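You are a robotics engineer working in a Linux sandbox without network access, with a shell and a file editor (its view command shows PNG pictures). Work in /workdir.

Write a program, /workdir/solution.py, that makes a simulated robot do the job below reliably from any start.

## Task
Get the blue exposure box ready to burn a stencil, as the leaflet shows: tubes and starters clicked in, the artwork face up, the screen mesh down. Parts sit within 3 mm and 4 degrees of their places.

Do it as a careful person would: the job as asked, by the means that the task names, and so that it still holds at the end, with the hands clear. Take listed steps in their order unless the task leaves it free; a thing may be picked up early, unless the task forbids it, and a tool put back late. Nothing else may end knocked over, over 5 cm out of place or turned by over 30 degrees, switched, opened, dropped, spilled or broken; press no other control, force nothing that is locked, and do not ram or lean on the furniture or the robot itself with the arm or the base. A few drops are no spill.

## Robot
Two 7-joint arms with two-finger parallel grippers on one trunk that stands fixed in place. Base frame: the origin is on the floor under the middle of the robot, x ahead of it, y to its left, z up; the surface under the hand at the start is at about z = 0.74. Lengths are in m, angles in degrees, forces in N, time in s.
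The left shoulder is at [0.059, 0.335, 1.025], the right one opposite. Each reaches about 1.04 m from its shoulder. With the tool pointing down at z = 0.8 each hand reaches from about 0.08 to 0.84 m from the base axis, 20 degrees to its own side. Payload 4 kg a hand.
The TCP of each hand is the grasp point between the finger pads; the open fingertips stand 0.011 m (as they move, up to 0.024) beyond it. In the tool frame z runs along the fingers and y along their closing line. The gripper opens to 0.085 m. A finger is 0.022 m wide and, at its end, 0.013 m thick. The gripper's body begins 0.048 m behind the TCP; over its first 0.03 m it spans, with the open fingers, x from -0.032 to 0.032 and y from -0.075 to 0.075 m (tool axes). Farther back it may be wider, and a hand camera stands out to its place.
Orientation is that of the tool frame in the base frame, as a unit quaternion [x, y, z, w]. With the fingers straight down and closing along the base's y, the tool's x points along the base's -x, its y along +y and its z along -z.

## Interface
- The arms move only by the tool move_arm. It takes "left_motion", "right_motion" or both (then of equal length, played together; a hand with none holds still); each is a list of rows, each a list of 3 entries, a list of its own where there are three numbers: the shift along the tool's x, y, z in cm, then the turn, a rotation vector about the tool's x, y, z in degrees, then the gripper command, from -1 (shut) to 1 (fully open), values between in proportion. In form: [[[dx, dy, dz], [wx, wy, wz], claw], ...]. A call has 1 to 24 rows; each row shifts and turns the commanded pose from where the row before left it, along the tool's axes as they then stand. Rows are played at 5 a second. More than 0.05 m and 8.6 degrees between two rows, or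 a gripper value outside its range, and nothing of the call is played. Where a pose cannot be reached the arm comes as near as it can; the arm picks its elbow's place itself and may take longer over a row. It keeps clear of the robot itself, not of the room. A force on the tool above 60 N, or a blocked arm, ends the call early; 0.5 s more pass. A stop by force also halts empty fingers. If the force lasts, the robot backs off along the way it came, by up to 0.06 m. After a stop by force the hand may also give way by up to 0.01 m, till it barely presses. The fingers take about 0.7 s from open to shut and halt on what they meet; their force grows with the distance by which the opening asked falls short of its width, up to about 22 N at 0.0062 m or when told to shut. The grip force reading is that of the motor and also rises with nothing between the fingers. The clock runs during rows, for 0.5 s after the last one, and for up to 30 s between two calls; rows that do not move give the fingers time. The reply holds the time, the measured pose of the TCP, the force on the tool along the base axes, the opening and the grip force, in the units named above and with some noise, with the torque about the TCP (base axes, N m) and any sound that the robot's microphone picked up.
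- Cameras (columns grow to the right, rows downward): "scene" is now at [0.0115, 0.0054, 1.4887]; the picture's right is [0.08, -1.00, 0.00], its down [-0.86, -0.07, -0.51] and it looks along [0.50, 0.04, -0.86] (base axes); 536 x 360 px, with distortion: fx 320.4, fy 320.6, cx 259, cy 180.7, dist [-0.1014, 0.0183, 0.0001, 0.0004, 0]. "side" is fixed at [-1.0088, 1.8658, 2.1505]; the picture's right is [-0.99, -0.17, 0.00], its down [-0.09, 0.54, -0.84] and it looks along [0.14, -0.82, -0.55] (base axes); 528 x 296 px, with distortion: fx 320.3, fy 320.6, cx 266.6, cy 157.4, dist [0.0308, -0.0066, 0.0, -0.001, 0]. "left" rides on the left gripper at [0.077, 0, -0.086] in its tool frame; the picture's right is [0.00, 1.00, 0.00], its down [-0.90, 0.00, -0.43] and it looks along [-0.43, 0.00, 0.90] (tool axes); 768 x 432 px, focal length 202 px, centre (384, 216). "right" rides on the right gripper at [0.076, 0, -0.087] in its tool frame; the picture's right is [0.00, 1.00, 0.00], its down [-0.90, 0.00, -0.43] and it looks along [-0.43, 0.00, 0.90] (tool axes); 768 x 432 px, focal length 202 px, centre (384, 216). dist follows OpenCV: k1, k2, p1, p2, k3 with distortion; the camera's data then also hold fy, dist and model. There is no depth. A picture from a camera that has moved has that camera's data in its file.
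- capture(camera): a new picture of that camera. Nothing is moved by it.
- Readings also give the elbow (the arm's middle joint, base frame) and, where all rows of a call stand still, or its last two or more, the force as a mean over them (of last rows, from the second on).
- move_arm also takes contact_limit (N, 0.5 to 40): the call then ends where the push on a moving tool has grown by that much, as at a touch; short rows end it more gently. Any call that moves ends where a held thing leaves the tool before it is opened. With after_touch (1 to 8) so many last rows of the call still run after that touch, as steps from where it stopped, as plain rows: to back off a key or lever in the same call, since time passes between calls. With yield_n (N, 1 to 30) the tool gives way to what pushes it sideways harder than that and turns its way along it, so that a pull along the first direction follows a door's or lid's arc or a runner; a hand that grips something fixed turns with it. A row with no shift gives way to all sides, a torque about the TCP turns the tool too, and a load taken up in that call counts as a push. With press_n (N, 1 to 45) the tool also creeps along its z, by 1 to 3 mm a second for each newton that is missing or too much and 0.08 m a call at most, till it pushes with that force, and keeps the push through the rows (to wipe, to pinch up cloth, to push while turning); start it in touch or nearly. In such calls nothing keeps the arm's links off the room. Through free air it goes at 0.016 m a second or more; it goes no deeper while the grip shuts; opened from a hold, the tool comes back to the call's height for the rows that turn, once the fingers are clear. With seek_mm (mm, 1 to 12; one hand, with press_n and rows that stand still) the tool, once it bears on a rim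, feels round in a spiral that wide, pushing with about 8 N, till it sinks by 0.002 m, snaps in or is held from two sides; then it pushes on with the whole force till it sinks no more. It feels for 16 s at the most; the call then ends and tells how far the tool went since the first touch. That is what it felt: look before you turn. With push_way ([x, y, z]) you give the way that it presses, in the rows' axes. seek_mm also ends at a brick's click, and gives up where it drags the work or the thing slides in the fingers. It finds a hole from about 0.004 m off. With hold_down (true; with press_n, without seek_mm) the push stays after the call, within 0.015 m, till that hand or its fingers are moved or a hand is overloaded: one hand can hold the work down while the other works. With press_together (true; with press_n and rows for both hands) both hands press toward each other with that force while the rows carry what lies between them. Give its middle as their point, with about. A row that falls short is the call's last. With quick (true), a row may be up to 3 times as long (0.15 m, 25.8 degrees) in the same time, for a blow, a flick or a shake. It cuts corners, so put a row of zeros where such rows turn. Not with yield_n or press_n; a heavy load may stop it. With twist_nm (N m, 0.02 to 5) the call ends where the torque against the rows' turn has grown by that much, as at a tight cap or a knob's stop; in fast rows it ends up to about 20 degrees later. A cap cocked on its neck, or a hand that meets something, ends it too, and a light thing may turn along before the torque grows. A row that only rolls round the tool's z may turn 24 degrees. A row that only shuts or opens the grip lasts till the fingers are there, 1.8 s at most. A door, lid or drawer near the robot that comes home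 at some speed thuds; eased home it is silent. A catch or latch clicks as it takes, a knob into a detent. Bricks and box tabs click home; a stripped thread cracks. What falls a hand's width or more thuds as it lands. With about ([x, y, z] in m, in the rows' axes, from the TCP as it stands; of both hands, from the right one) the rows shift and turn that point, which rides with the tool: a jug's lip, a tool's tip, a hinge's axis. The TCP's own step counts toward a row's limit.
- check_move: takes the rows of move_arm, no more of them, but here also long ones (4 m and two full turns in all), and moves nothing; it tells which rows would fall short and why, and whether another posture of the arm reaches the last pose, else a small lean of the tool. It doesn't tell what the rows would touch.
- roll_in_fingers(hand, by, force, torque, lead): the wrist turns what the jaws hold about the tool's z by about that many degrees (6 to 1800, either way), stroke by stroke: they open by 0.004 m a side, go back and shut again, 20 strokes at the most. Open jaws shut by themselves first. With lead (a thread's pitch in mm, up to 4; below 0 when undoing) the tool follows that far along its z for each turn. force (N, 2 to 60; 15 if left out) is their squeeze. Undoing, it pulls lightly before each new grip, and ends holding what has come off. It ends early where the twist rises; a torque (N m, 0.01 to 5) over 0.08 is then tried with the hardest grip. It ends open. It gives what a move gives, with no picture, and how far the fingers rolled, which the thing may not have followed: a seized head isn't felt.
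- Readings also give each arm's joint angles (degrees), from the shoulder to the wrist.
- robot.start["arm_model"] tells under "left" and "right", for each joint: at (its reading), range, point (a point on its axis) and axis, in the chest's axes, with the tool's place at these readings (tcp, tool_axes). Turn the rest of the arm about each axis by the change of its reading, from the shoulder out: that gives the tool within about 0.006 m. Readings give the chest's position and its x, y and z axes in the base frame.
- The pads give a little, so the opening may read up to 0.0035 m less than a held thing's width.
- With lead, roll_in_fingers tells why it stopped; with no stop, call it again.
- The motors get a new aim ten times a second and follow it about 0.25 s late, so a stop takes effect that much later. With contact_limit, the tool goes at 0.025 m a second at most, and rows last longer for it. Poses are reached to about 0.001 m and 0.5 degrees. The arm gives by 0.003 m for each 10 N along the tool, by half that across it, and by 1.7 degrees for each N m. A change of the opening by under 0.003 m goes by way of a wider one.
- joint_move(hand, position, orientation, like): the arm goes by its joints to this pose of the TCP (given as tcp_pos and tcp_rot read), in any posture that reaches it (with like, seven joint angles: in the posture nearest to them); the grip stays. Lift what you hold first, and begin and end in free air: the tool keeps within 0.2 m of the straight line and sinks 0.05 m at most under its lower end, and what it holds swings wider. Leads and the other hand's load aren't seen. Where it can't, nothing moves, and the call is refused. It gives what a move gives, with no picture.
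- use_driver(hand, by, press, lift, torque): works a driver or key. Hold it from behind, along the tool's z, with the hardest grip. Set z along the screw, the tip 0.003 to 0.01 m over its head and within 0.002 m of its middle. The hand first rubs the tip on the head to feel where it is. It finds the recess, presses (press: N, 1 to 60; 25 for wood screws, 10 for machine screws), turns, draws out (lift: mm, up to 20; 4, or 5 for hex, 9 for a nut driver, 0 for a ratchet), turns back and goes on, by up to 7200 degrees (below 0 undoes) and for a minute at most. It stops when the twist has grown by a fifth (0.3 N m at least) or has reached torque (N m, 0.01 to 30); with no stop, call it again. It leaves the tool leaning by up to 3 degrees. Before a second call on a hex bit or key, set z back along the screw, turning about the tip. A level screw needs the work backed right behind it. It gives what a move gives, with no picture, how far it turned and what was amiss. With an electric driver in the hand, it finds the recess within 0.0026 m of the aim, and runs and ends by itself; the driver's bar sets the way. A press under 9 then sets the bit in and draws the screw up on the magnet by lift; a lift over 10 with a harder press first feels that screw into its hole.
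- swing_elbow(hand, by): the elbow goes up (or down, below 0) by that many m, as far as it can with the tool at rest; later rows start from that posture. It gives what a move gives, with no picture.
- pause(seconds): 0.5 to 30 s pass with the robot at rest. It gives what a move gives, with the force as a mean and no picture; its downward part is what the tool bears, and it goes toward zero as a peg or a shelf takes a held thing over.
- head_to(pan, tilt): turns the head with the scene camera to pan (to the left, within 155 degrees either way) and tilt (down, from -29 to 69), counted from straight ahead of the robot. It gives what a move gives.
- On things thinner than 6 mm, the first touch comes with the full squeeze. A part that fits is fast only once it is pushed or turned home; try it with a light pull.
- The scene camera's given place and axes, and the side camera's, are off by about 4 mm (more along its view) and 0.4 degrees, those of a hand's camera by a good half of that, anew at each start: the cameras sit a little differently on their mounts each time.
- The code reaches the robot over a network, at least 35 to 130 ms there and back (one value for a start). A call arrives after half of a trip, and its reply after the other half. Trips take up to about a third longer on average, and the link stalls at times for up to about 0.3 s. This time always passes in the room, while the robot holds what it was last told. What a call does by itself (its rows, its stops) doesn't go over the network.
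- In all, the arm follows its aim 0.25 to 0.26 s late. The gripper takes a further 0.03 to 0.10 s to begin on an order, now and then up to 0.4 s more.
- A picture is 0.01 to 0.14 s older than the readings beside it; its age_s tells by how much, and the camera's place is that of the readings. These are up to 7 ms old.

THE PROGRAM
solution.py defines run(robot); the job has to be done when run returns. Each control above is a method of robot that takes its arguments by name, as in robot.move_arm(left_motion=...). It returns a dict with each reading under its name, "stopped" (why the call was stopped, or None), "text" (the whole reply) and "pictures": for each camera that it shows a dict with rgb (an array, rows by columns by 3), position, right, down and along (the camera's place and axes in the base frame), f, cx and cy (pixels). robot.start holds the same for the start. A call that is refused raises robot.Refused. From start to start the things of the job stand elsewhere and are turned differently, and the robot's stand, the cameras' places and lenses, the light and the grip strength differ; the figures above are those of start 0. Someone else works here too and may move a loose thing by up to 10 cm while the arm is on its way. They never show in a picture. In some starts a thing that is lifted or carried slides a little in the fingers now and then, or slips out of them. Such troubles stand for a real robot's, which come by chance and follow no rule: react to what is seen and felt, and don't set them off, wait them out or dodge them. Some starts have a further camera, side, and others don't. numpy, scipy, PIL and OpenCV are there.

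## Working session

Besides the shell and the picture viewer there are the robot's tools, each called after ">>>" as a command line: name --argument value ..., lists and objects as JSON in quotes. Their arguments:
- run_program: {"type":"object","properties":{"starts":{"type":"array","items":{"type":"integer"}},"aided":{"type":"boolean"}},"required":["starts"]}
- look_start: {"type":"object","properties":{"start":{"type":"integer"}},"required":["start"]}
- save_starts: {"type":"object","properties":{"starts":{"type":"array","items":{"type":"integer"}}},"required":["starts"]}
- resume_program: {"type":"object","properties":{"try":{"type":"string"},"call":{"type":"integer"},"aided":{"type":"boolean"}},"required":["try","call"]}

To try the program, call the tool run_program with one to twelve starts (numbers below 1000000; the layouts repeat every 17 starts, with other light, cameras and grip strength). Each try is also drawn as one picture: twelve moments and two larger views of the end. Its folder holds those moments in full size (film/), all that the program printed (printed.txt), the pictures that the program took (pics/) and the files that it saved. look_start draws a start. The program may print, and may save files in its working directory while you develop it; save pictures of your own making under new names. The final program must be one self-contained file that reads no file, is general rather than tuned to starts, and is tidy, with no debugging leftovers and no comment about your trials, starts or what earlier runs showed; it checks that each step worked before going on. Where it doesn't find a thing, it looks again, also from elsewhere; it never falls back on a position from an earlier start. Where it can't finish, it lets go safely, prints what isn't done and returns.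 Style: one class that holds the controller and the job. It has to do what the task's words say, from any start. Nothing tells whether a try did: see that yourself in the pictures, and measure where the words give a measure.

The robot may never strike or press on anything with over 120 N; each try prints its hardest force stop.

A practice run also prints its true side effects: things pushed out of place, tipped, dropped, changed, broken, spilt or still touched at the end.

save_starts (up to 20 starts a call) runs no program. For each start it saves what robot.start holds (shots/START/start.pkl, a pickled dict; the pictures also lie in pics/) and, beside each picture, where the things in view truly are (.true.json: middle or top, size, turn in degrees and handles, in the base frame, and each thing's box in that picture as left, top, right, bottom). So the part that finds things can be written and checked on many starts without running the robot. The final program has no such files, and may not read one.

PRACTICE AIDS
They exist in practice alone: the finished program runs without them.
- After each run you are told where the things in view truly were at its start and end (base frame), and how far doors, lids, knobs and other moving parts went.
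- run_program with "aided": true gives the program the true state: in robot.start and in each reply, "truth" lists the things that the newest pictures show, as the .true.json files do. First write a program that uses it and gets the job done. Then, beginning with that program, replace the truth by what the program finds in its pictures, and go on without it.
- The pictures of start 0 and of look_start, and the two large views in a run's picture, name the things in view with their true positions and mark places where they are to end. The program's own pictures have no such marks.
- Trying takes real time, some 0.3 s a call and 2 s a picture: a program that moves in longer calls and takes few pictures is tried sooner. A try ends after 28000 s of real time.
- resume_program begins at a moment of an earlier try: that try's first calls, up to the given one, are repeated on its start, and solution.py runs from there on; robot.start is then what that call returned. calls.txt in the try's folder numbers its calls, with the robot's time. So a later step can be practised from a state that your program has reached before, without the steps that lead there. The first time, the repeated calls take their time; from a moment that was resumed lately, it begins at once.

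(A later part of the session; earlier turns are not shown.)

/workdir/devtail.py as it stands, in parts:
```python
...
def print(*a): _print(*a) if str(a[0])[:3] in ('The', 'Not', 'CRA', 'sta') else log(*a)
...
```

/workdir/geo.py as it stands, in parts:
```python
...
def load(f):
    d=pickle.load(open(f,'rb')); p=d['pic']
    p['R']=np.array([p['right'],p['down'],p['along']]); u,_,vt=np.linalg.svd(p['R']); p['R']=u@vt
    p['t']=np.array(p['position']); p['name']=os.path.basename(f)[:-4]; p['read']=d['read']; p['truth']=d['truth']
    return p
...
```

```bash
cd /workdir; for s in 111 122 123 124 125 126; do echo "== $s"; grep -E "DROPPED|LOST|SETBACK|found (deck|screen|pad)|plan|PLAN|ASIDE|CHECK|REFUSED|^ *[0-9]+ stack" runs/037_start$s/log.txt | cut -c1-140; done
```

```text
== 111
 45 stack box 0.54 e(0.8 -1.3 1.6)
 79 found deck 0.78 [0.68 0.44 0.75] up 0.99 e(0.4 -0.6 -0.3)
 79 found screen 0.82 [ 0.71 -0.27  0.76] up 1.00 e(0.9 0.9 0.8)
 79 found pad 0.78 [ 0.53 -0.22  0.75] up 1.00 e(1.1 0.8 1.2)
 79 plan deck left 3.7 [ 0.   -0.07  0.02] gc 0.0 tilt 6 roll -1
 89 plan deck left 6.7 [ 0.   -0.07  0.02] gc 0.0 tilt 5 roll -13
100 DROPPED deck 0.087
103 LOST at [0.59 0.16 0.89] gap 0.0
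103 SETBACK the deck slipped out of the fingers
112 found deck 0.81 [0.53 0.14 0.8 ] up 1.00 e(-0.3 -0.1 0.4)
112 plan deck left 6.7 [0.   0.07 0.02] gc 0.0 tilt 0 roll -59
120 plan deck left 9.7 [0.   0.07 0.02] gc 0.0 tilt 0 roll -59
129 LOST at [0.57 0.07 0.85] gap 0.0
129 SETBACK the deck slipped out of the fingers
140 found deck 0.81 [0.52 0.11 0.8 ] up 1.00 e(-0.2 0.1 0.6)
140 plan deck right 5.7 [ 0.   -0.07  0.02] gc 0.0 tilt 0 roll 50
151 plan deck right 8.7 [ 0.   -0.07  0.02] gc 0.0 tilt 0 roll 50
186 CHECK deck 0.5 mm 0.1 deg [-0.2 -0.2 -0.4] [-0.2 -0.2] False
186 plan artwork left 4.3 [0.   0.   0.01] gc 0.0 tilt 1 roll 86
199 plan artwork left 7.3 [0.   0.   0.01] gc 0.0 tilt 0 roll -94
249 CHECK artwork 0.9 mm 0.0 deg [0.7 0.5 0. ] [0.6 0.3] False
249 plan screen right 6.3 [ 0.   -0.05  0.03] gc 0.0 tilt 0 roll 18
258 plan screen right 9.3 [ 0.   -0.05  0.03] gc 0.0 tilt 0 roll 18
268 DROPPED screen 0.101
271 LOST at [0.51 0.01 0.92] gap 0.2
271 SETBACK the screen slipped out of the fingers
282 found screen 0.88 [ 0.56 -0.01  0.82] up 0.98 e(1.2 0.9 0.0)
282 plan screen left 6.0 [ 0.   -0.05  0.03] gc 0.0 tilt 12 roll -75
292 plan screen left 9.0 [ 0.   -0.05  0.03] gc 0.0 tilt 12 roll -75
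328 CHECK screen 0.9 mm 0.1 deg [ 0.2 -0.6  0.1] [-0.  -0.9] False
328 plan pad right 0.9 [0.   0.   0.05] gc 0.0 tilt 1 roll 76
336 plan pad right 3.9 [0.   0.   0.05] gc 0.0 tilt 1 roll 76
345 DROPPED pad 0.109
348 LOST at [ 0.51 -0.02  0.94] gap 0.0
348 SETBACK the pad slipped out of the fingers
359 found pad 0.76 [ 0.52 -0.01  0.83] up 1.00 e(1.0 0.5 1.4)
359 plan pad left 0.3 [0.   0.   0.05] gc 0.0 tilt 0 roll -37
370 plan pad left 3.3 [0.   0.   0.05] gc 0.0 tilt 0 roll -37
400 CHECK pad 1.3 mm 0.1 deg [-0.7 -0.4  0.4] [-0.9 -0.8] False
== 122
 46 stack box 0.64 e(3.3 0.5 -0.3)
 84 found deck 0.81 [0.57 0.47 0.76] up 1.00 e(-0.1 0.9 0.0)
 84 found screen 0.85 [ 0.66 -0.23  0.76] up 0.99 e(-1.1 -0.8 0.6)
 84 found pad 0.86 [ 0.45 -0.17  0.75] up 1.00 e(-1.3 -0.1 -0.1)
 84 plan deck left 3.7 [ 0.   -0.07  0.02] gc 0.0 tilt 3 roll -66
 94 plan deck left 6.7 [0.   0.07 0.02] gc 0.0 tilt 3 roll -66
105 DROPPED deck 0.086
108 LOST at [0.36 0.17 0.89] gap 0.1
108 SETBACK the deck slipped out of the fingers
124 found deck 0.83 [0.42 0.2  0.8 ] up 1.00 e(-0.4 0.5 0.3)
124 plan deck left 6.7 [ 0.   -0.07  0.02] gc 0.0 tilt 0 roll -42
130 plan deck left 9.7 [ 0.   -0.07  0.02] gc 0.0 tilt 0 roll -42
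161 CHECK deck 0.5 mm 0.1 deg [-0.3 -0.1 -0.4] [-0.3 -0.1] False
161 plan artwork left 4.4 [0.   0.   0.01] gc 0.0 tilt 1 roll 78
170 plan artwork left 7.4 [0.   0.   0.01] gc 0.0 tilt 0 roll 78
204 CHECK artwork 0.9 mm 0.4 deg [-0.2 -0.6 -0. ] [-0.5 -0.7] False
204 plan screen right 7.9 [ 0.   -0.05  0.03] gc 0.4 tilt 3 roll -16
215 plan screen right 10.9 [ 0.   -0.05  0.03] gc 0.4 tilt 3 roll -16
226 DROPPED screen 0.070
229 LOST at [0.36 0.06 0.92] gap 0.0
229 SETBACK the screen slipped out of the fingers
239 found screen 0.90 [0.41 0.07 0.82] up 0.99 e(-0.8 -1.2 -0.3)
239 plan screen left 5.9 [ 0.   -0.05  0.03] gc 0.0 tilt 8 roll -57
252 plan screen left 8.9 [ 0.   -0.05  0.03] gc 0.0 tilt 8 roll -57
305 CHECK screen 0.6 mm 0.0 deg [0.5 0.1 0.2] [ 0.2 -0. ] False
305 plan pad right 2.1 [0.   0.   0.05] gc 0.0 tilt 1 roll 66
313 plan pad right 5.1 [0.   0.   0.05] gc 0.0 tilt 1 roll 66
360 CHECK pad 1.5 mm 0.2 deg [-0.1  0.8 -0.7] [0.1 1.3] False
== 123
 36 stack box 0.59 e(-0.7 -1.7 0.2)
 70 found deck 0.83 [0.63 0.38 0.76] up 1.00 e(-0.7 0.3 0.5)
 70 found screen 0.83 [ 0.66 -0.28  0.76] up 1.00 e(0.1 -0.8 0.2)
 70 found pad 0.83 [ 0.53 -0.28  0.75] up 1.00 e(0.1 -0.2 0.8)
 70 plan deck left 3.7 [ 0.   -0.07  0.02] gc 0.0 tilt 0 roll 4
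 80 plan deck left 6.7 [ 0.   -0.07  0.02] gc 0.0 tilt 0 roll 17
 91 DROPPED deck 0.107
 94 LOST at [0.65 0.1  0.89] gap 0.1
 94 SETBACK the deck slipped out of the fingers
106 found deck 0.82 [0.6  0.14 0.8 ] up 1.00 e(-0.6 -0.0 0.4)
106 plan deck right 6.1 [-0.   -0.07  0.03] gc 0.4 tilt 12 roll 10
117 plan deck right 9.1 [-0.   -0.07  0.03] gc 0.4 tilt 12 roll 10
145 CHECK deck 0.4 mm 0.2 deg [ 0.  -0.4 -0.1] [ 0.  -0.4] False
145 plan artwork left 4.3 [0.   0.   0.01] gc 0.0 tilt 1 roll -92
153 plan artwork left 7.3 [0.   0.   0.01] gc 0.0 tilt 0 roll 88
192 CHECK artwork 0.4 mm 0.2 deg [0.3 0.3 0.1] [ 0.3 -0.1] False
192 plan screen right 5.9 [ 0.   -0.05  0.03] gc 0.0 tilt 0 roll 85
201 plan screen right 8.9 [ 0.   -0.05  0.03] gc 0.0 tilt 0 roll 85
210 DROPPED screen 0.141
213 LOST at [ 0.67 -0.09  0.92] gap 0.0
213 SETBACK the screen slipped out of the fingers
258 stack deck 0.62 e(0.7 -0.3 0.1)
258 found pad 0.82 [ 0.53 -0.28  0.75] up 1.00 e(0.3 -0.2 0.3)
290 stack deck 0.63 e(0.5 -0.0 0.7)
290 found pad 0.83 [ 0.53 -0.28  0.75] up 1.00 e(0.2 -0.2 0.7)
322 stack deck 0.63 e(0.5 -0.1 0.7)
322 found pad 0.82 [ 0.53 -0.28  0.75] up 1.00 e(0.2 -0.3 0.6)
322 SETBACK no screen was found
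355 stack deck 0.64 e(0.5 -0.1 0.8)
355 found pad 0.83 [ 0.53 -0.28  0.75] up 1.00 e(0.1 -0.4 0.9)
387 stack deck 0.63 e(0.4 -0.1 0.8)
387 found pad 0.83 [ 0.53 -0.28  0.75] up 1.00 e(0.2 -0.3 0.8)
419 stack deck 0.62 e(0.6 -0.1 0.5)
419 found pad 0.83 [ 0.53 -0.28  0.75] up 1.00 e(0.3 -0.3 0.7)
419 SETBACK no screen was found
451 stack deck 0.60 e(-0.1 0.1 1.3)
451 found pad 0.84 [ 0.53 -0.28  0.75] up 1.00 e(0.4 -0.2 0.6)
487 stack deck 0.61 e(0.4 -0.1 0.8)
487 found pad 0.83 [ 0.53 -0.28  0.75] up 1.00 e(0.3 -0.2 0.4)
519 stack deck 0.62 e(0.7 -0.2 0.6)
519 found pad 0.84 [ 0.53 -0.28  0.75] up 1.00 e(0.3 -0.3 0.6)
519 SETBACK no screen was found
552 stack deck 0.62 e(0.6 -0.3 0.1)
552 found pad 0.83 [ 0.53 -0.28  0.75] up 1.00 e(0.1 -0.0 0.6)
583 stack deck 0.62 e(0.6 -0.1 0.7)
583 found pad 0.84 [ 0.53 -0.28  0.75] up 1.00 e(0.1 -0.2 0.7)
614 stack deck 0.62 e(0.5 -0.1 0.7)
614 found pad 0.84 [ 0.53 -0.28  0.75] up 1.00 e(0.2 -0.2 0.7)
614 SETBACK no screen was found
646 stack deck 0.63 e(0.6 -0.1 0.7)
646 found pad 0.84 [ 0.53 -0.28  0.75] up 1.00 e(0.2 -0.4 0.8)
677 stack deck 0.63 e(0.5 -0.1 0.8)
677 found pad 0.84 [ 0.53 -0.28  0.75] up 1.00 e(0.2 -0.4 0.7)
708 stack deck 0.62 e(0.6 -0.2 0.7)
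708 found pad 0.83 [ 0.53 -0.28  0.75] up 1.00 e(0.2 -0.3 0.6)
708 SETBACK no screen was found
== 124
 44 stack box 0.58 e(-1.6 -0.8 -2.3)
 82 found deck 0.74 [0.46 0.36 0.76] up 1.00 e(-0.9 -0.2 1.3)
 82 found screen 0.81 [ 0.47 -0.41  0.75] up 0.99 e(0.7 -0.4 -0.3)
 82 found pad 0.83 [ 0.4  -0.22  0.75] up 1.00 e(0.1 -1.0 0.0)
 82 plan deck left 3.7 [ 0.   -0.07  0.02] gc 0.0 tilt 1 roll -92
 91 plan deck left 6.7 [ 0.   -0.07  0.02] gc 0.0 tilt 0 roll -92
100 DROPPED deck 0.140
103 LOST at [0.52 0.19 0.89] gap 0.2
103 SETBACK the deck slipped out of the fingers
113 found deck 0.75 [0.45 0.22 0.79] up 0.94 e(-0.8 -0.1 0.3)
113 plan deck left 7.6 [0.   0.07 0.02] gc 0.0 tilt 20 roll -89
121 plan deck left 10.6 [ 0.   -0.07  0.02] gc 0.0 tilt 20 roll 91
178 CHECK deck 0.6 mm 0.1 deg [-0.1 -0.5 -0.2] [-0.1 -0.5] False
178 plan artwork left 7.0 [0.   0.   0.01] gc 0.0 tilt 3 roll -95
183 plan artwork left 12.7 [0.   0.   0.01] gc 0.0 tilt 0 roll -94
212 CHECK artwork 0.5 mm 0.0 deg [ 0.5  0.3 -0. ] [ 0.4 -0.3] False
212 plan screen right 6.2 [ 0.   -0.05  0.03] gc 0.0 tilt 6 roll 62
220 plan screen right 9.2 [ 0.   -0.05  0.03] gc 0.0 tilt 5 roll 62
230 DROPPED screen 0.105
233 LOST at [ 0.51 -0.05  0.92] gap 0.0
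233 SETBACK the screen slipped out of the fingers
245 found screen 0.87 [ 0.47 -0.03  0.83] up 0.98 e(0.1 -0.3 0.4)
245 plan screen left 6.4 [ 0.   -0.05  0.03] gc 0.0 tilt 11 roll -65
256 plan screen left 9.5 [ 0.   -0.05  0.03] gc 0.0 tilt 11 roll -65
317 CHECK screen 0.5 mm 0.0 deg [ 0.1  0.2 -0.3] [-0.  -0.4] False
317 plan pad right 0.7 [0.   0.   0.05] gc 0.0 tilt 2 roll 75
325 plan pad right 3.7 [0.   0.   0.05] gc 0.0 tilt 0 roll 75
335 DROPPED pad 0.126
338 LOST at [ 0.43 -0.06  0.95] gap 0.1
338 SETBACK the pad slipped out of the fingers
382 stack screen 0.77 e(-1.2 0.0 -1.1)
414 stack screen 0.74 e(-0.8 -0.0 -0.7)
446 stack screen 0.75 e(-0.7 0.0 -0.7)
446 SETBACK no pad was found
481 stack screen 0.78 e(-0.4 -0.0 -1.0)
513 stack screen 0.78 e(-0.5 -0.1 -1.0)
547 stack screen 0.76 e(-0.5 -0.1 -0.9)
547 SETBACK no pad was found
580 stack screen 0.77 e(-0.5 -0.1 -0.8)
611 stack screen 0.76 e(-0.8 -0.0 -0.7)
643 stack screen 0.75 e(-0.6 0.0 -0.6)
643 SETBACK no pad was found
675 stack screen 0.76 e(-1.2 0.2 -0.9)
709 stack screen 0.74 e(-1.0 0.0 -0.9)
741 stack screen 0.76 e(-0.9 -0.0 -0.8)
741 SETBACK no pad was found
== 125
 41 stack box 0.41 e(1.7 2.7 2.3)
 76 found deck 0.82 [0.54 0.41 0.76] up 1.00 e(-0.2 -1.2 0.1)
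 76 found screen 0.82 [ 0.58 -0.3   0.76] up 1.00 e(1.7 -0.4 0.2)
 76 found pad 0.84 [ 0.44 -0.22  0.75] up 1.00 e(1.6 -0.0 0.4)
 76 plan deck left 3.7 [ 0.   -0.07  0.02] gc 0.0 tilt 0 roll 57
 88 plan deck left 6.7 [ 0.   -0.07  0.02] gc 0.0 tilt 0 roll 57
 98 DROPPED deck 0.129
101 LOST at [0.55 0.22 0.88] gap 0.0
101 SETBACK the deck slipped out of the fingers
114 found deck 0.75 [0.54 0.14 0.79] up 0.78 e(-0.1 -0.3 -0.8)
114 plan deck left 10.3 [ 0.   -0.07  0.02] gc 0.0 tilt 38 roll 18
119 plan deck left 13.4 [ 0.   -0.07  0.02] gc 0.0 tilt 38 roll 18
152 CHECK deck 0.4 mm 0.1 deg [ 0.  -0.2 -0.3] [ 0.  -0.2] False
152 plan artwork left 4.5 [0.   0.   0.01] gc 0.0 tilt 1 roll -98
158 plan artwork left 7.8 [0.   0.   0.01] gc 0.0 tilt 0 roll -98
200 CHECK artwork 0.5 mm 0.4 deg [0.1 0.5 0.1] [0.1 0.2] False
200 plan screen right 5.8 [ 0.   -0.05  0.03] gc 0.0 tilt 5 roll 76
208 plan screen right 8.8 [ 0.   -0.05  0.03] gc 0.0 tilt 6 roll 75
239 CHECK screen 0.3 mm 0.5 deg [-0.1  0.3 -0.1] [-0.1  0.1] False
239 plan pad right 0.4 [0.   0.   0.05] gc 0.0 tilt 1 roll 74
244 plan pad right 3.4 [0.   0.   0.05] gc 0.0 tilt 1 roll 74
253 DROPPED pad 0.157
256 LOST at [ 0.48 -0.12  0.94] gap 0.0
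256 SETBACK the pad slipped out of the fingers
301 stack screen 0.85 e(0.5 -0.5 -1.2)
333 stack screen 0.77 e(0.5 -0.7 -0.7)
365 stack screen 0.77 e(0.6 -0.6 -0.8)
365 SETBACK no pad was found
398 stack screen 0.75 e(1.3 -0.5 -1.6)
432 stack screen 0.75 e(1.1 -0.4 -1.0)
466 stack screen 0.77 e(0.8 -0.4 -1.0)
466 SETBACK no pad was found
499 stack screen 0.70 e(1.5 0.1 -0.9)
530 stack screen 0.77 e(0.7 -0.4 -1.2)
562 stack screen 0.76 e(0.9 -0.4 -1.0)
562 SETBACK no pad was found
595 stack screen 0.74 e(-0.1 -0.7 -0.8)
627 stack screen 0.75 e(1.2 -0.1 -0.7)
658 stack screen 0.77 e(1.1 -0.2 -0.9)
658 SETBACK no pad was found
692 stack screen 0.81 e(1.5 -0.5 -1.4)
726 stack screen 0.79 e(1.3 -0.3 -1.1)
757 stack screen 0.80 e(0.9 -0.4 -0.8)
757 SETBACK no pad was found
== 126
 43 stack box 0.65 e(-2.9 -1.1 0.6)
 77 found deck 0.79 [0.67 0.49 0.76] up 1.00 e(0.9 -0.4 0.6)
 77 found screen 0.85 [ 0.66 -0.21  0.76] up 1.00 e(-0.8 -0.4 0.2)
 77 found pad 0.86 [ 0.53 -0.17  0.75] up 1.00 e(-0.9 -0.3 0.3)
 77 plan deck left 3.7 [ 0.   -0.07  0.02] gc 0.0 tilt 0 roll 63
 87 plan deck left 6.7 [ 0.   -0.07  0.02] gc 0.0 tilt 0 roll 63
 96 LOST at [0.61 0.32 0.83] gap 0.0
 96 SETBACK the deck slipped out of the fingers
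109 found deck 0.86 [0.67 0.29 0.75] up 0.99 e(0.2 0.0 0.2)
109 plan deck left 6.7 [0.   0.07 0.02] gc 0.0 tilt 6 roll 50
115 plan deck left 9.7 [0.   0.07 0.02] gc 0.0 tilt 6 roll 50
124 DROPPED deck 0.091
127 LOST at [0.61 0.17 0.89] gap 0.0
127 SETBACK the deck slipped out of the fingers
140 found deck 0.82 [0.63 0.11 0.8 ] up 1.00 e(0.1 0.5 0.6)
140 plan deck right 5.5 [-0.   -0.07  0.03] gc 0.4 tilt 12 roll -14
151 plan deck right 8.5 [-0.   -0.07  0.03] gc 0.4 tilt 12 roll -14
181 CHECK deck 0.6 mm 0.1 deg [ 0.1 -0.  -0.6] [ 0.1 -0. ] False
181 plan artwork left 4.3 [0.   0.   0.01] gc 0.0 tilt 1 roll -97
190 plan artwork left 7.3 [0.   0.   0.01] gc 0.0 tilt 0 roll 82
218 CHECK artwork 0.5 mm 0.1 deg [-0.1 -0.4 -0.1] [ 0.1 -0.5] False
218 plan screen right 5.8 [ 0.   -0.05  0.03] gc 0.0 tilt 0 roll 79
228 plan screen right 8.8 [ 0.   -0.05  0.03] gc 0.0 tilt 0 roll 79
238 DROPPED screen 0.098
241 LOST at [ 0.66 -0.09  0.92] gap 0.1
241 SETBACK the screen slipped out of the fingers
251 found screen 0.84 [ 0.63 -0.05  0.81] up 0.81 e(-0.3 -0.4 0.4)
251 plan screen right 12.2 [0.   0.05 0.03] gc 0.0 tilt 36 roll 16
259 plan screen right 15.1 [0.   0.05 0.03] gc 0.0 tilt 36 roll 16
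293 CHECK screen 0.9 mm 0.1 deg [ 0.5 -0.6  0.2] [ 0.6 -0.6] False
293 plan pad right 0.7 [0.   0.   0.05] gc 0.0 tilt 1 roll 51
298 plan pad right 3.7 [0.   0.   0.05] gc 0.0 tilt 0 roll 51
334 CHECK pad 1.3 mm 1.6 deg [-0.   1.2  0.5] [0.3 0.4] False
```

```bash
cd /workdir && cat dev.py | head -80; python - <<'EOF'
import pickle,glob
for s,n,name in ((123,222,'coated screen'),(124,348,'pressure pad'),(125,266,'pressure pad')):
    fs=sorted(glob.glob('runs/037_start%d/v*.pk'%s)); fs=[f for f in fs if n-10<int(f[-6:-3])<n+8]
    for f in fs:
        d=pickle.load(open(f,'rb'))
        print(f,[{k:v for k,v in t.items() if k!='box'} for t in d['truth'] or [] if t['name']==name])
EOF
```

```text
import glob,pickle,sys,time,os,re
SRC=''.join(open(f).read() for f in sorted(glob.glob('/workdir/src/*.py')))
exec(compile(SRC,'/workdir/all.py','exec')); open('/workdir/all.py','w').write(SRC)
import traceback
log=lambda *a:print(*a) if a[0]=="REFUSED" else None; ERR=lambda *a:""; keep=dump=log
np.set_printoptions(precision=2,suppress=True,linewidth=200)
NAMES={'box':'exposure box','deck':'window deck','artwork':'artwork plate','screen':'coated screen','pad':'pressure pad','tube':'lamp tube','starter':'lamp starter','weight':'ring weight'}
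MID={'box':31,'deck':15.5,'artwork':3,'screen':10,'pad':27.5,'tube':0,'starter':0,'weight':0}
def loadv(f,mount=None):
    D=pickle.load(open(f,'rb')); h=D['hand']; r=D['read']
    tool=pose(r[h+'_tcp_pos'],Rotation.from_quat(r[h+'_tcp_rot']).as_rotvec(degrees=True))
    v=make_view(D['pic'],tool,np.zeros(6) if mount is None else mount[h],[carry(tool,b) for b in hand_bodies(r[h+'_finger_gap']*1000)])
    v.hand=h; v.truth=D['truth']; v.name=os.path.basename(f)[:-4]; v.raw=D['pic']['rgb']; v.D=D
    return v
def truths(views):
    out={}
    for v in views:
        for t in v.truth or []:
            if 'size' in t: out[t['name'],tuple(t['centre'])]=t
    return list(out.values())
def err(shape,T,tr):
    c=carry(T,[[0,0,MID[shape.name]*MM]])[0]
    ts=[t for t in tr if t['name']==NAMES[shape.name]]
    if not ts: return np.full(3,999.),0,None
    t=min(ts,key=lambda t:np.linalg.norm(c-t['centre']))
    if shape.name=='tube': a=wrap(2*(heading(T[:3,2])-t['yaw']))/2
    elif shape.round: a=min(angle(T[:3,2],UP),angle(T[:3,2],-UP))-t['tilt']
    elif shape.name=='box': a=wrap(heading(T[:3,0])-t['yaw'])
    else: a=wrap(2*(heading(T[:3,0])-t['yaw']))/2
    return (c-t['centre'])*1000,a,t
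def draw(v,items,S=2,crop=True,others=()):
    im=cv2.resize(v.raw[:,:,::-1],None,fx=S,fy=S,interpolation=cv2.INTER_CUBIC); U=[]
    im[cv2.resize(v.free,None,fx=S,fy=S)<0.5]+=np.array([40,0,0],np.uint8)
    for sh,T in items:
        P,n=visible(v,sh,T,others)
        if not len(P): continue
        m=match(v,T,P,n,1.5); uv=pixel(v,carry(T,P)); U.append(uv)
        for p,o,s in zip(uv,m.off,m.sure):
            cv2.circle(im,tuple(((p+0.5)*S-0.5).round().astype(int)),0 if S<3 else 1,(0,255,0) if s>0.5 and abs(o)<0.8 else (0,0,255),-1)
    if crop and U:
        uv=np.vstack(U); lo=np.maximum((uv.min(0)-20)*S,0).astype(int); hi=((uv.max(0)+20)*S).astype(int); im=im[lo[1]:hi[1],lo[0]:hi[0]]
    return im
def sheet(ims,name='/workdir/v/a.png',cols=2,W=700,A=0.7):
    ims=[cv2.resize(i,None,fx=min(W/i.shape[1],W*A/i.shape[0]),fy=min(W/i.shape[1],W*A/i.shape[0]),interpolation=cv2.INTER_AREA) for i in ims]
    H=max(i.shape[0] for i in ims)
    ims=[np.pad(i,((0,H-i.shape[0]),(0,W-i.shape[1]),(0,0))) for i in ims]
    while len(ims)%cols: ims.append(ims[0]*0)
    cv2.imwrite(name,np.vstack([np.hstack(ims[i:i+cols]) for i in range(0,len(ims),cols)]))
def rundir(s): return [d for d in sorted(glob.glob(f'/workdir/runs/*_start{s}')) if glob.glob(d+'/*survey*')][0]
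SH={s.name:s for s in (BOX,DECK,SCREEN,PAD,ARTWORK,TUBE,STARTER,WEIGHT)}
def allv(s):
    m=pickle.load(open(rundir(s)+'/mount.pk','rb'))
    return [loadv(f,m) for f in sorted(glob.glob(rundir(s)+'/*.pkl'))]
def tpose(sh,t):
    if sh is TUBE: return pose(t['centre'],[0,0,t['yaw']])@pose(turn=(0,90,0))
    return pose(np.array(t['centre'])-[0,0,MID[sh.name]*MM],[0,0,t['yaw']])
def lv(run,n):
    D=pickle.load(open(glob.glob(f'/workdir/runs/{run}*')[-1]+'/v%03d.pk'%n,'rb')); h=D['hand']; r=D['read']
    D['pic']['rgb']=cv2.imdecode(D['pic']['rgb'],1)
    tool=pose(r[h+'_tcp_pos'],Rotation.from_quat(r[h+'_tcp_rot']).as_rotvec(degrees=True))
    v=make_view(D['pic'],tool,np.zeros(6) if D['mount'] is None else D['mount'],[carry(tool,b) for b in hand_bodies(r[h+'_finger_gap']*1000)])
    v.truth=D['truth']; v.raw=D['pic']['rgb']; v.D=D; v.hand=h; v.n=n; v.parts=[(SH[a],T) for a,T in D['parts']]
    v.held=D['held'] and (SH[D['held'][0]],tool@D['held'][1])
    return v
def nums(run): return [int(f[-6:-3]) for f in sorted(glob.glob(glob.glob(f'/workdir/runs/{run}*')[-1]+'/v???.pk'))]
S6=lambda s:'[%.1f %.1f %.1f|%.1f %.1f %.1f]'%(*np.degrees(s[:3]),*(s[3:]*1000))
def state(run,n):
    S=pickle.load(open(glob.glob(f'/workdir/runs/{run}*')[-1]+'/s%03d.pk'%n,'rb'))
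    job=ExposureBoxJob(SimpleNamespace(start={})); job.hand=S['hand']; job.mounts=S['mounts']; job.clutter=S['clutter']
    job.stack=[SimpleNamespace(shape=SH[a],T=T) for a,T in S['stack']]; job.loose=[SimpleNamespace(shape=SH[a],T=T) for a,T in S['loose']]
    return job
def mapim(job,S=4):
    H=np.maximum(job.clutter,0); K=heights_of(job.others())
    im=np.dstack([np.clip((K-0.72)/0.12,0,1)*(K>0),np.clip((K-0.72)/0.12,0,1)*(K>0),np.clip((H-0.66)/0.25,0,1)])*255
    return cv2.resize(im[30:210,30:340][::-1,::-1].astype(np.uint8),None,fx=S,fy=S,interpolation=cv2.INTER_NEAREST)
runs/037_start123/v217.pk [{'name': 'coated screen', 'centre': [0.659, -0.05, 0.795], 'size': [0.18, 0.13, 0.02], 'yaw': -122.0, 'tilt': 49, 'foot_top_z': [0.74, 0.851]}]
runs/037_start123/v220.pk [{'name': 'coated screen', 'centre': [0.659, -0.05, 0.795], 'size': [0.18, 0.13, 0.02], 'yaw': -122.0, 'tilt': 49, 'foot_top_z': [0.74, 0.851]}]
runs/037_start123/v223.pk [{'name': 'coated screen', 'centre': [0.659, -0.05, 0.795], 'size': [0.18, 0.13, 0.02], 'yaw': -122.0, 'tilt': 49, 'foot_top_z': [0.74, 0.851]}]
runs/037_start124/v342.pk [{'name': 'pressure pad', 'centre': [0.46, -0.102, 0.817], 'size': [0.133, 0.083, 0.055], 'yaw': -138.0, 'tilt': 39, 'foot_top_z': [0.746, 0.888]}]
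runs/037_start124/v345.pk [{'name': 'pressure pad', 'centre': [0.46, -0.102, 0.817], 'size': [0.133, 0.083, 0.055], 'yaw': -138.0, 'tilt': 39, 'foot_top_z': [0.746, 0.888]}]
runs/037_start124/v348.pk [{'name': 'pressure pad', 'centre': [0.46, -0.102, 0.817], 'size': [0.133, 0.083, 0.055], 'yaw': -138.0, 'tilt': 39, 'foot_top_z': [0.746, 0.888]}]
runs/037_start124/v355.pk [{'name': 'pressure pad', 'centre': [0.46, -0.102, 0.817], 'size': [0.133, 0.083, 0.055], 'yaw': -138.0, 'tilt': 39, 'foot_top_z': [0.746, 0.888]}]
runs/037_start125/v259.pk [{'name': 'pressure pad', 'centre': [0.426, -0.113, 0.788], 'size': [0.133, 0.083, 0.055], 'yaw': -78.0, 'tilt': 89, 'foot_top_z': [0.74, 0.836]}]
runs/037_start125/v264.pk [{'name': 'pressure pad', 'centre': [0.426, -0.113, 0.788], 'size': [0.133, 0.083, 0.055], 'yaw': -78.0, 'tilt': 89, 'foot_top_z': [0.74, 0.836]}]
runs/037_start125/v267.pk [{'name': 'pressure pad', 'centre': [0.426, -0.113, 0.788], 'size': [0.133, 0.083, 0.055], 'yaw': -78.0, 'tilt': 89, 'foot_top_z': [0.74, 0.836]}]
runs/037_start125/v273.pk [{'name': 'pressure pad', 'centre': [0.426, -0.113, 0.788], 'size': [0.133, 0.083, 0.055], 'yaw': -78.0, 'tilt': 89, 'foot_top_z': [0.74, 0.836]}]
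```

```bash
cd /workdir && cat src/a_shapes.py | sed -n 95,260p
```

```text
def wrap(degrees):
    return (degrees + 180.0) % 360.0 - 180.0


def heading(way):
    return np.degrees(np.arctan2(way[..., 1], way[..., 0]))


def angle(a, b):
    return np.degrees(np.arctan2(np.linalg.norm(np.cross(a, b), axis=-1), np.sum(a * b, -1)))


def unit(v):
    return v / (np.linalg.norm(v, axis=-1, keepdims=True) + 1e-12)


# ---------------------------------------------------------------- models of the parts (mm)

def oblong(x0, x1, y0, y1):
    return [(x0, y0), (x1, y0), (x1, y1), (x0, y1)]


def cross(long_x, long_y, notch_x, notch_y):
    half = [(long_x, -long_y), (long_x, long_y), (notch_x, long_y), (notch_x, notch_y),
            (-notch_x, notch_y), (-notch_x, long_y)]
    return half + [(-x, -y) for x, y in half]


def loop(corners, z):
    return [((*a, z), (*b, z)) for a, b in zip(corners, corners[1:] + corners[:1])]


def edges(*blocks):
    lines = []
    for *plan, z0, z1 in blocks:
        corners = oblong(*plan)
        lines += loop(corners, z0) + loop(corners, z1) + [((*c, z0), (*c, z1)) for c in corners]
    return lines


def both_ends(*blocks):
    return [b for x0, x1, *rest in blocks for b in ((x0, x1, *rest), (-x1, -x0, *rest))]


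def both_sides(*blocks):
    return [b for x0, x1, y0, y1, *z in blocks for b in ((x0, x1, y0, y1, *z), (x0, x1, -y1, -y0, *z))]


def walls(outer_x, outer_y, inner_x, inner_y, z0, z1):
    return (both_ends((inner_x, outer_x, -outer_y, outer_y, z0, z1))
            + both_sides((-outer_x, outer_x, inner_y, outer_y, z0, z1)))


def ring(radius, z, count, x=0.0):
    turns = np.arange(count) * 2 * np.pi / count
    return [(x + radius * np.cos(a), radius * np.sin(a), z) for a in turns]


def model(name, rests, twins, lines=(), blocks=(), drums=(), circles=(), tints=(), beside=(), step=3.0,
          lures=(), tumbled=(), chamfer=0.0):
    """Edge samples and solids of a part.

    blocks: (x0, x1, y0, y1, z0, z1); drums: (x, y, bore, radius, z0, z1);
    circles: (x, y, radius, z); tints: (colour, points that show it);
    beside: points next to it, three to a side, that lack its first colour while it lies loose;
    chamfer: how far the rims are cut back, which leaves blunt edges that show only in outline;
    lures: offsets at which a fit can look right and be wrong;
    rests, tumbled: poses on a floor, the right way up and not; twins: turns that leave it the same.
    """
    points, ways = [], []
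    for a, b in np.array(lines, float).reshape(-1, 2, 3):
        count = int(np.linalg.norm(b - a) / step)
        points += [a + (b - a) * (i + 0.5) / count for i in range(count)]
        ways += [unit(b - a)] * count
    rims = [(x, y, r, z) for x, y, bore, radius, z0, z1 in drums
            for r in (bore, radius) if r for z in (z0, z1)]
    for x, y, r, z in [*circles, *rims]:
        for way in np.array(ring(1.0, 0.0, max(12, int(2 * np.pi * r / step)))):
            points.append(np.array([x, y, z]) + r * way)
            ways.append(np.cross(UP, way))
    points = np.array(points) * MM
    leaning = [rest @ pose(turn=way) for rest in rests[::2] for way in ring(22, 0, 4)]
    return SimpleNamespace(
        name=name, rests=rests, twins=np.array(twins), points=points, ways=np.array(ways), step=step * MM, lures=lures,
        tumbled=[raised(T, -carry(T, points)[:, 2].min()) for T in [*tumbled, *leaning]],
        blocks=np.array(blocks, float).reshape(-1, 6) * MM,
        drums=np.array(drums, float).reshape(-1, 6) * MM,
        tints=[(colour, np.array(where, float) * MM) for colour, where in tints],
        beside=np.array(beside, float).reshape(-1, 3) * MM,
        blunt=np.abs(np.abs(points[:, 2]) - points[:, 2].max() + chamfer * MM) < 0.1 * chamfer * MM,
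        size=np.linalg.norm(points, axis=1).max(), round=not len(blocks))


def box_model():
    holders = []
    for y in TUBE_ROWS:
        holders += both_ends((69.2, 80, y - 11.4, y + 11.4, 15, 43.5), (52.4, 69.2, y - 11.4, y + 11.4, 15, 25),
                             (57.5, 63, y + 8.6, y + 11.4, 25, 34), (57.5, 63, y - 11.4, y - 8.6, 25, 34))
    inside = oblong(-104, 104, -79, 79)
    return model(
        "box", spins(3, 360), [np.eye(4)],
        edges((-110, 110, -85, 85, 0, 62), *holders) + loop(inside, 62) + loop(inside, 15),
        walls(110, 85, 104, 79, 0, 62) + holders + [(-110, 110, -85, 85, 0, 15)],
        [(x, y, 11.2, 14.7, 15, 22.5) for x, y in SOCKETS],
        tints=[("blue", [(x, y, 58) for x, y in product((-107, 0, 107), (-82, 0, 82)) if x or y])])


def deck_model():
    blocks = both_ends((92, 104.5, -40, 40, 13, 31), *both_sides((51, 85, 67, 78, 13, 22)))
    plate = walls(110, 85, 55.8, 46, 6, 13) + both_ends(*both_sides((16, 110, 28.8, 85, 6, 13)))
    lines = (edges((-110, 110, -85, 85, 7, 13), *blocks)
             + loop(cross(55.8, 28.8, 16, 46), 13) + loop(cross(50, 23, 16, 46), 6.5))
    return model("deck", spins(3), HALF_TURNS, lines, blocks + plate,
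                 tints=[("wood", [(x, y, 13) for x, y in product((-72, -34, 34, 72), (-50, 50))])])


def artwork_model():
    plate = (-55, 55, -28, 28, 0, 6)
    return model("artwork", spins(5), HALF_TURNS, edges(plate), [plate],
                 circles=[(x, 0, r, 6) for x, r in product((-25.3, 25.3), (18.4, 22))],
                 tints=[("white", [(x, y, 6) for x, y in product((-48, 0, 48), (-21, 21))])])


def screen_model():
    lines = (edges((-90, 90, -65, 65, 0, 20)) + loop(oblong(-68, 68, -43, 43), 20)
             + loop(oblong(-64, 64, -39, 39), 0.5))
    return model("screen", spins(4), HALF_TURNS, lines, walls(90, 65, 68, 43, 0, 20) + [(-68, 68, -43, 43, 0, 0.45)],
                 tints=[("teal", [(x, y, 0.5) for x, y in product((-45, 0, 45), (-20, 20))])])


def pad_model():
    wood, foam = (-66.4, 66.4, -41.3, 41.3, 13, 22.5), (-66, 66, -41, 41, 0, 13)
    posts = [(0, 8.8, 1.0, 54.8)] + [(x, 5, 2, 48.5) for x in PEGS]
    return model("pad", spins(5), HALF_TURNS, loop(oblong(*wood[:4]), 22.5) + loop(oblong(*foam[:4]), 0), [wood, foam],
                 [(x, 0, 0, radius, 22.5, top - chamfer) for x, radius, chamfer, top in posts],
                 [(x, 0, radius - chamfer, top) for x, radius, chamfer, top in posts], step=2.0,
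                 tints=[("red", ring(3, 48, 4)), ("wood", [(x, y, 22.5) for x, y in product((-22, 22), (-28, 28))])])


def round_model(name, bore, radius, half, colour, where, chamfer=0.0, ends=(0, 180), **more):
    """A turned part with its axis along z and its origin in its middle; ends: the turns end over end that it bears."""
    drums = [(0, 0, bore, radius - cut, chamfer - cut - half, half - chamfer + cut) for cut in {0.0, chamfer}]
    standing = [spot(z=half)] if half < 2 * radius else []
    lying = [T @ spot(z=radius, turn=(0, 90, 0)) for T in spins(15 if standing else 5)]
    propped = [T @ pose(turn=(0, degrees, 0)) for T in lying[::2] for degrees in (-25, 25)]
    twins = [pose(turn=(end, 0, 0)) @ T for end in ends for T in spins(7.5, 360)]
    return model(name, standing or lying, twins, drums=drums, tints=[(colour, where)], step=1.5,
                 tumbled=lying + propped if standing else [], chamfer=chamfer, **more)


HALF_TURNS = [np.eye(4), spin(180)]
GLASS = 59.6
TUBE_ROWS = (46.0, 4.0)
SOCKETS = ((-45.2, -46.4), (45.2, -46.4))
PEGS = (-42.8, 42.8)
BOX, DECK, ARTWORK, SCREEN, PAD = box_model(), deck_model(), artwork_model(), screen_model(), pad_model()
TUBE = round_model("tube", 0, 7.95, 68, "white", [(0, 0, z) for z in (-55, -47, -20, 20, 47, 55)],
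                   beside=[*product([0], (-15, 15), (-40, 0, 40)), *product([0], [0], (-78, -75, -72, 72, 75, 78))],
                   circles=[(0, 0, 8, z) for z in (-GLASS, GLASS)])
STARTER = round_model("starter", 0, 10.35, 18, "green", ring(4, 10, 3) + ring(4, -10, 3), chamfer=1.5, ends=[0])
WEIGHT = round_model("weight", 5.5, 21, 10, "grey", ring(13, 0, 6),
                     lures=[pose(turn=way) for way in ring(18, 0, 6)])
```

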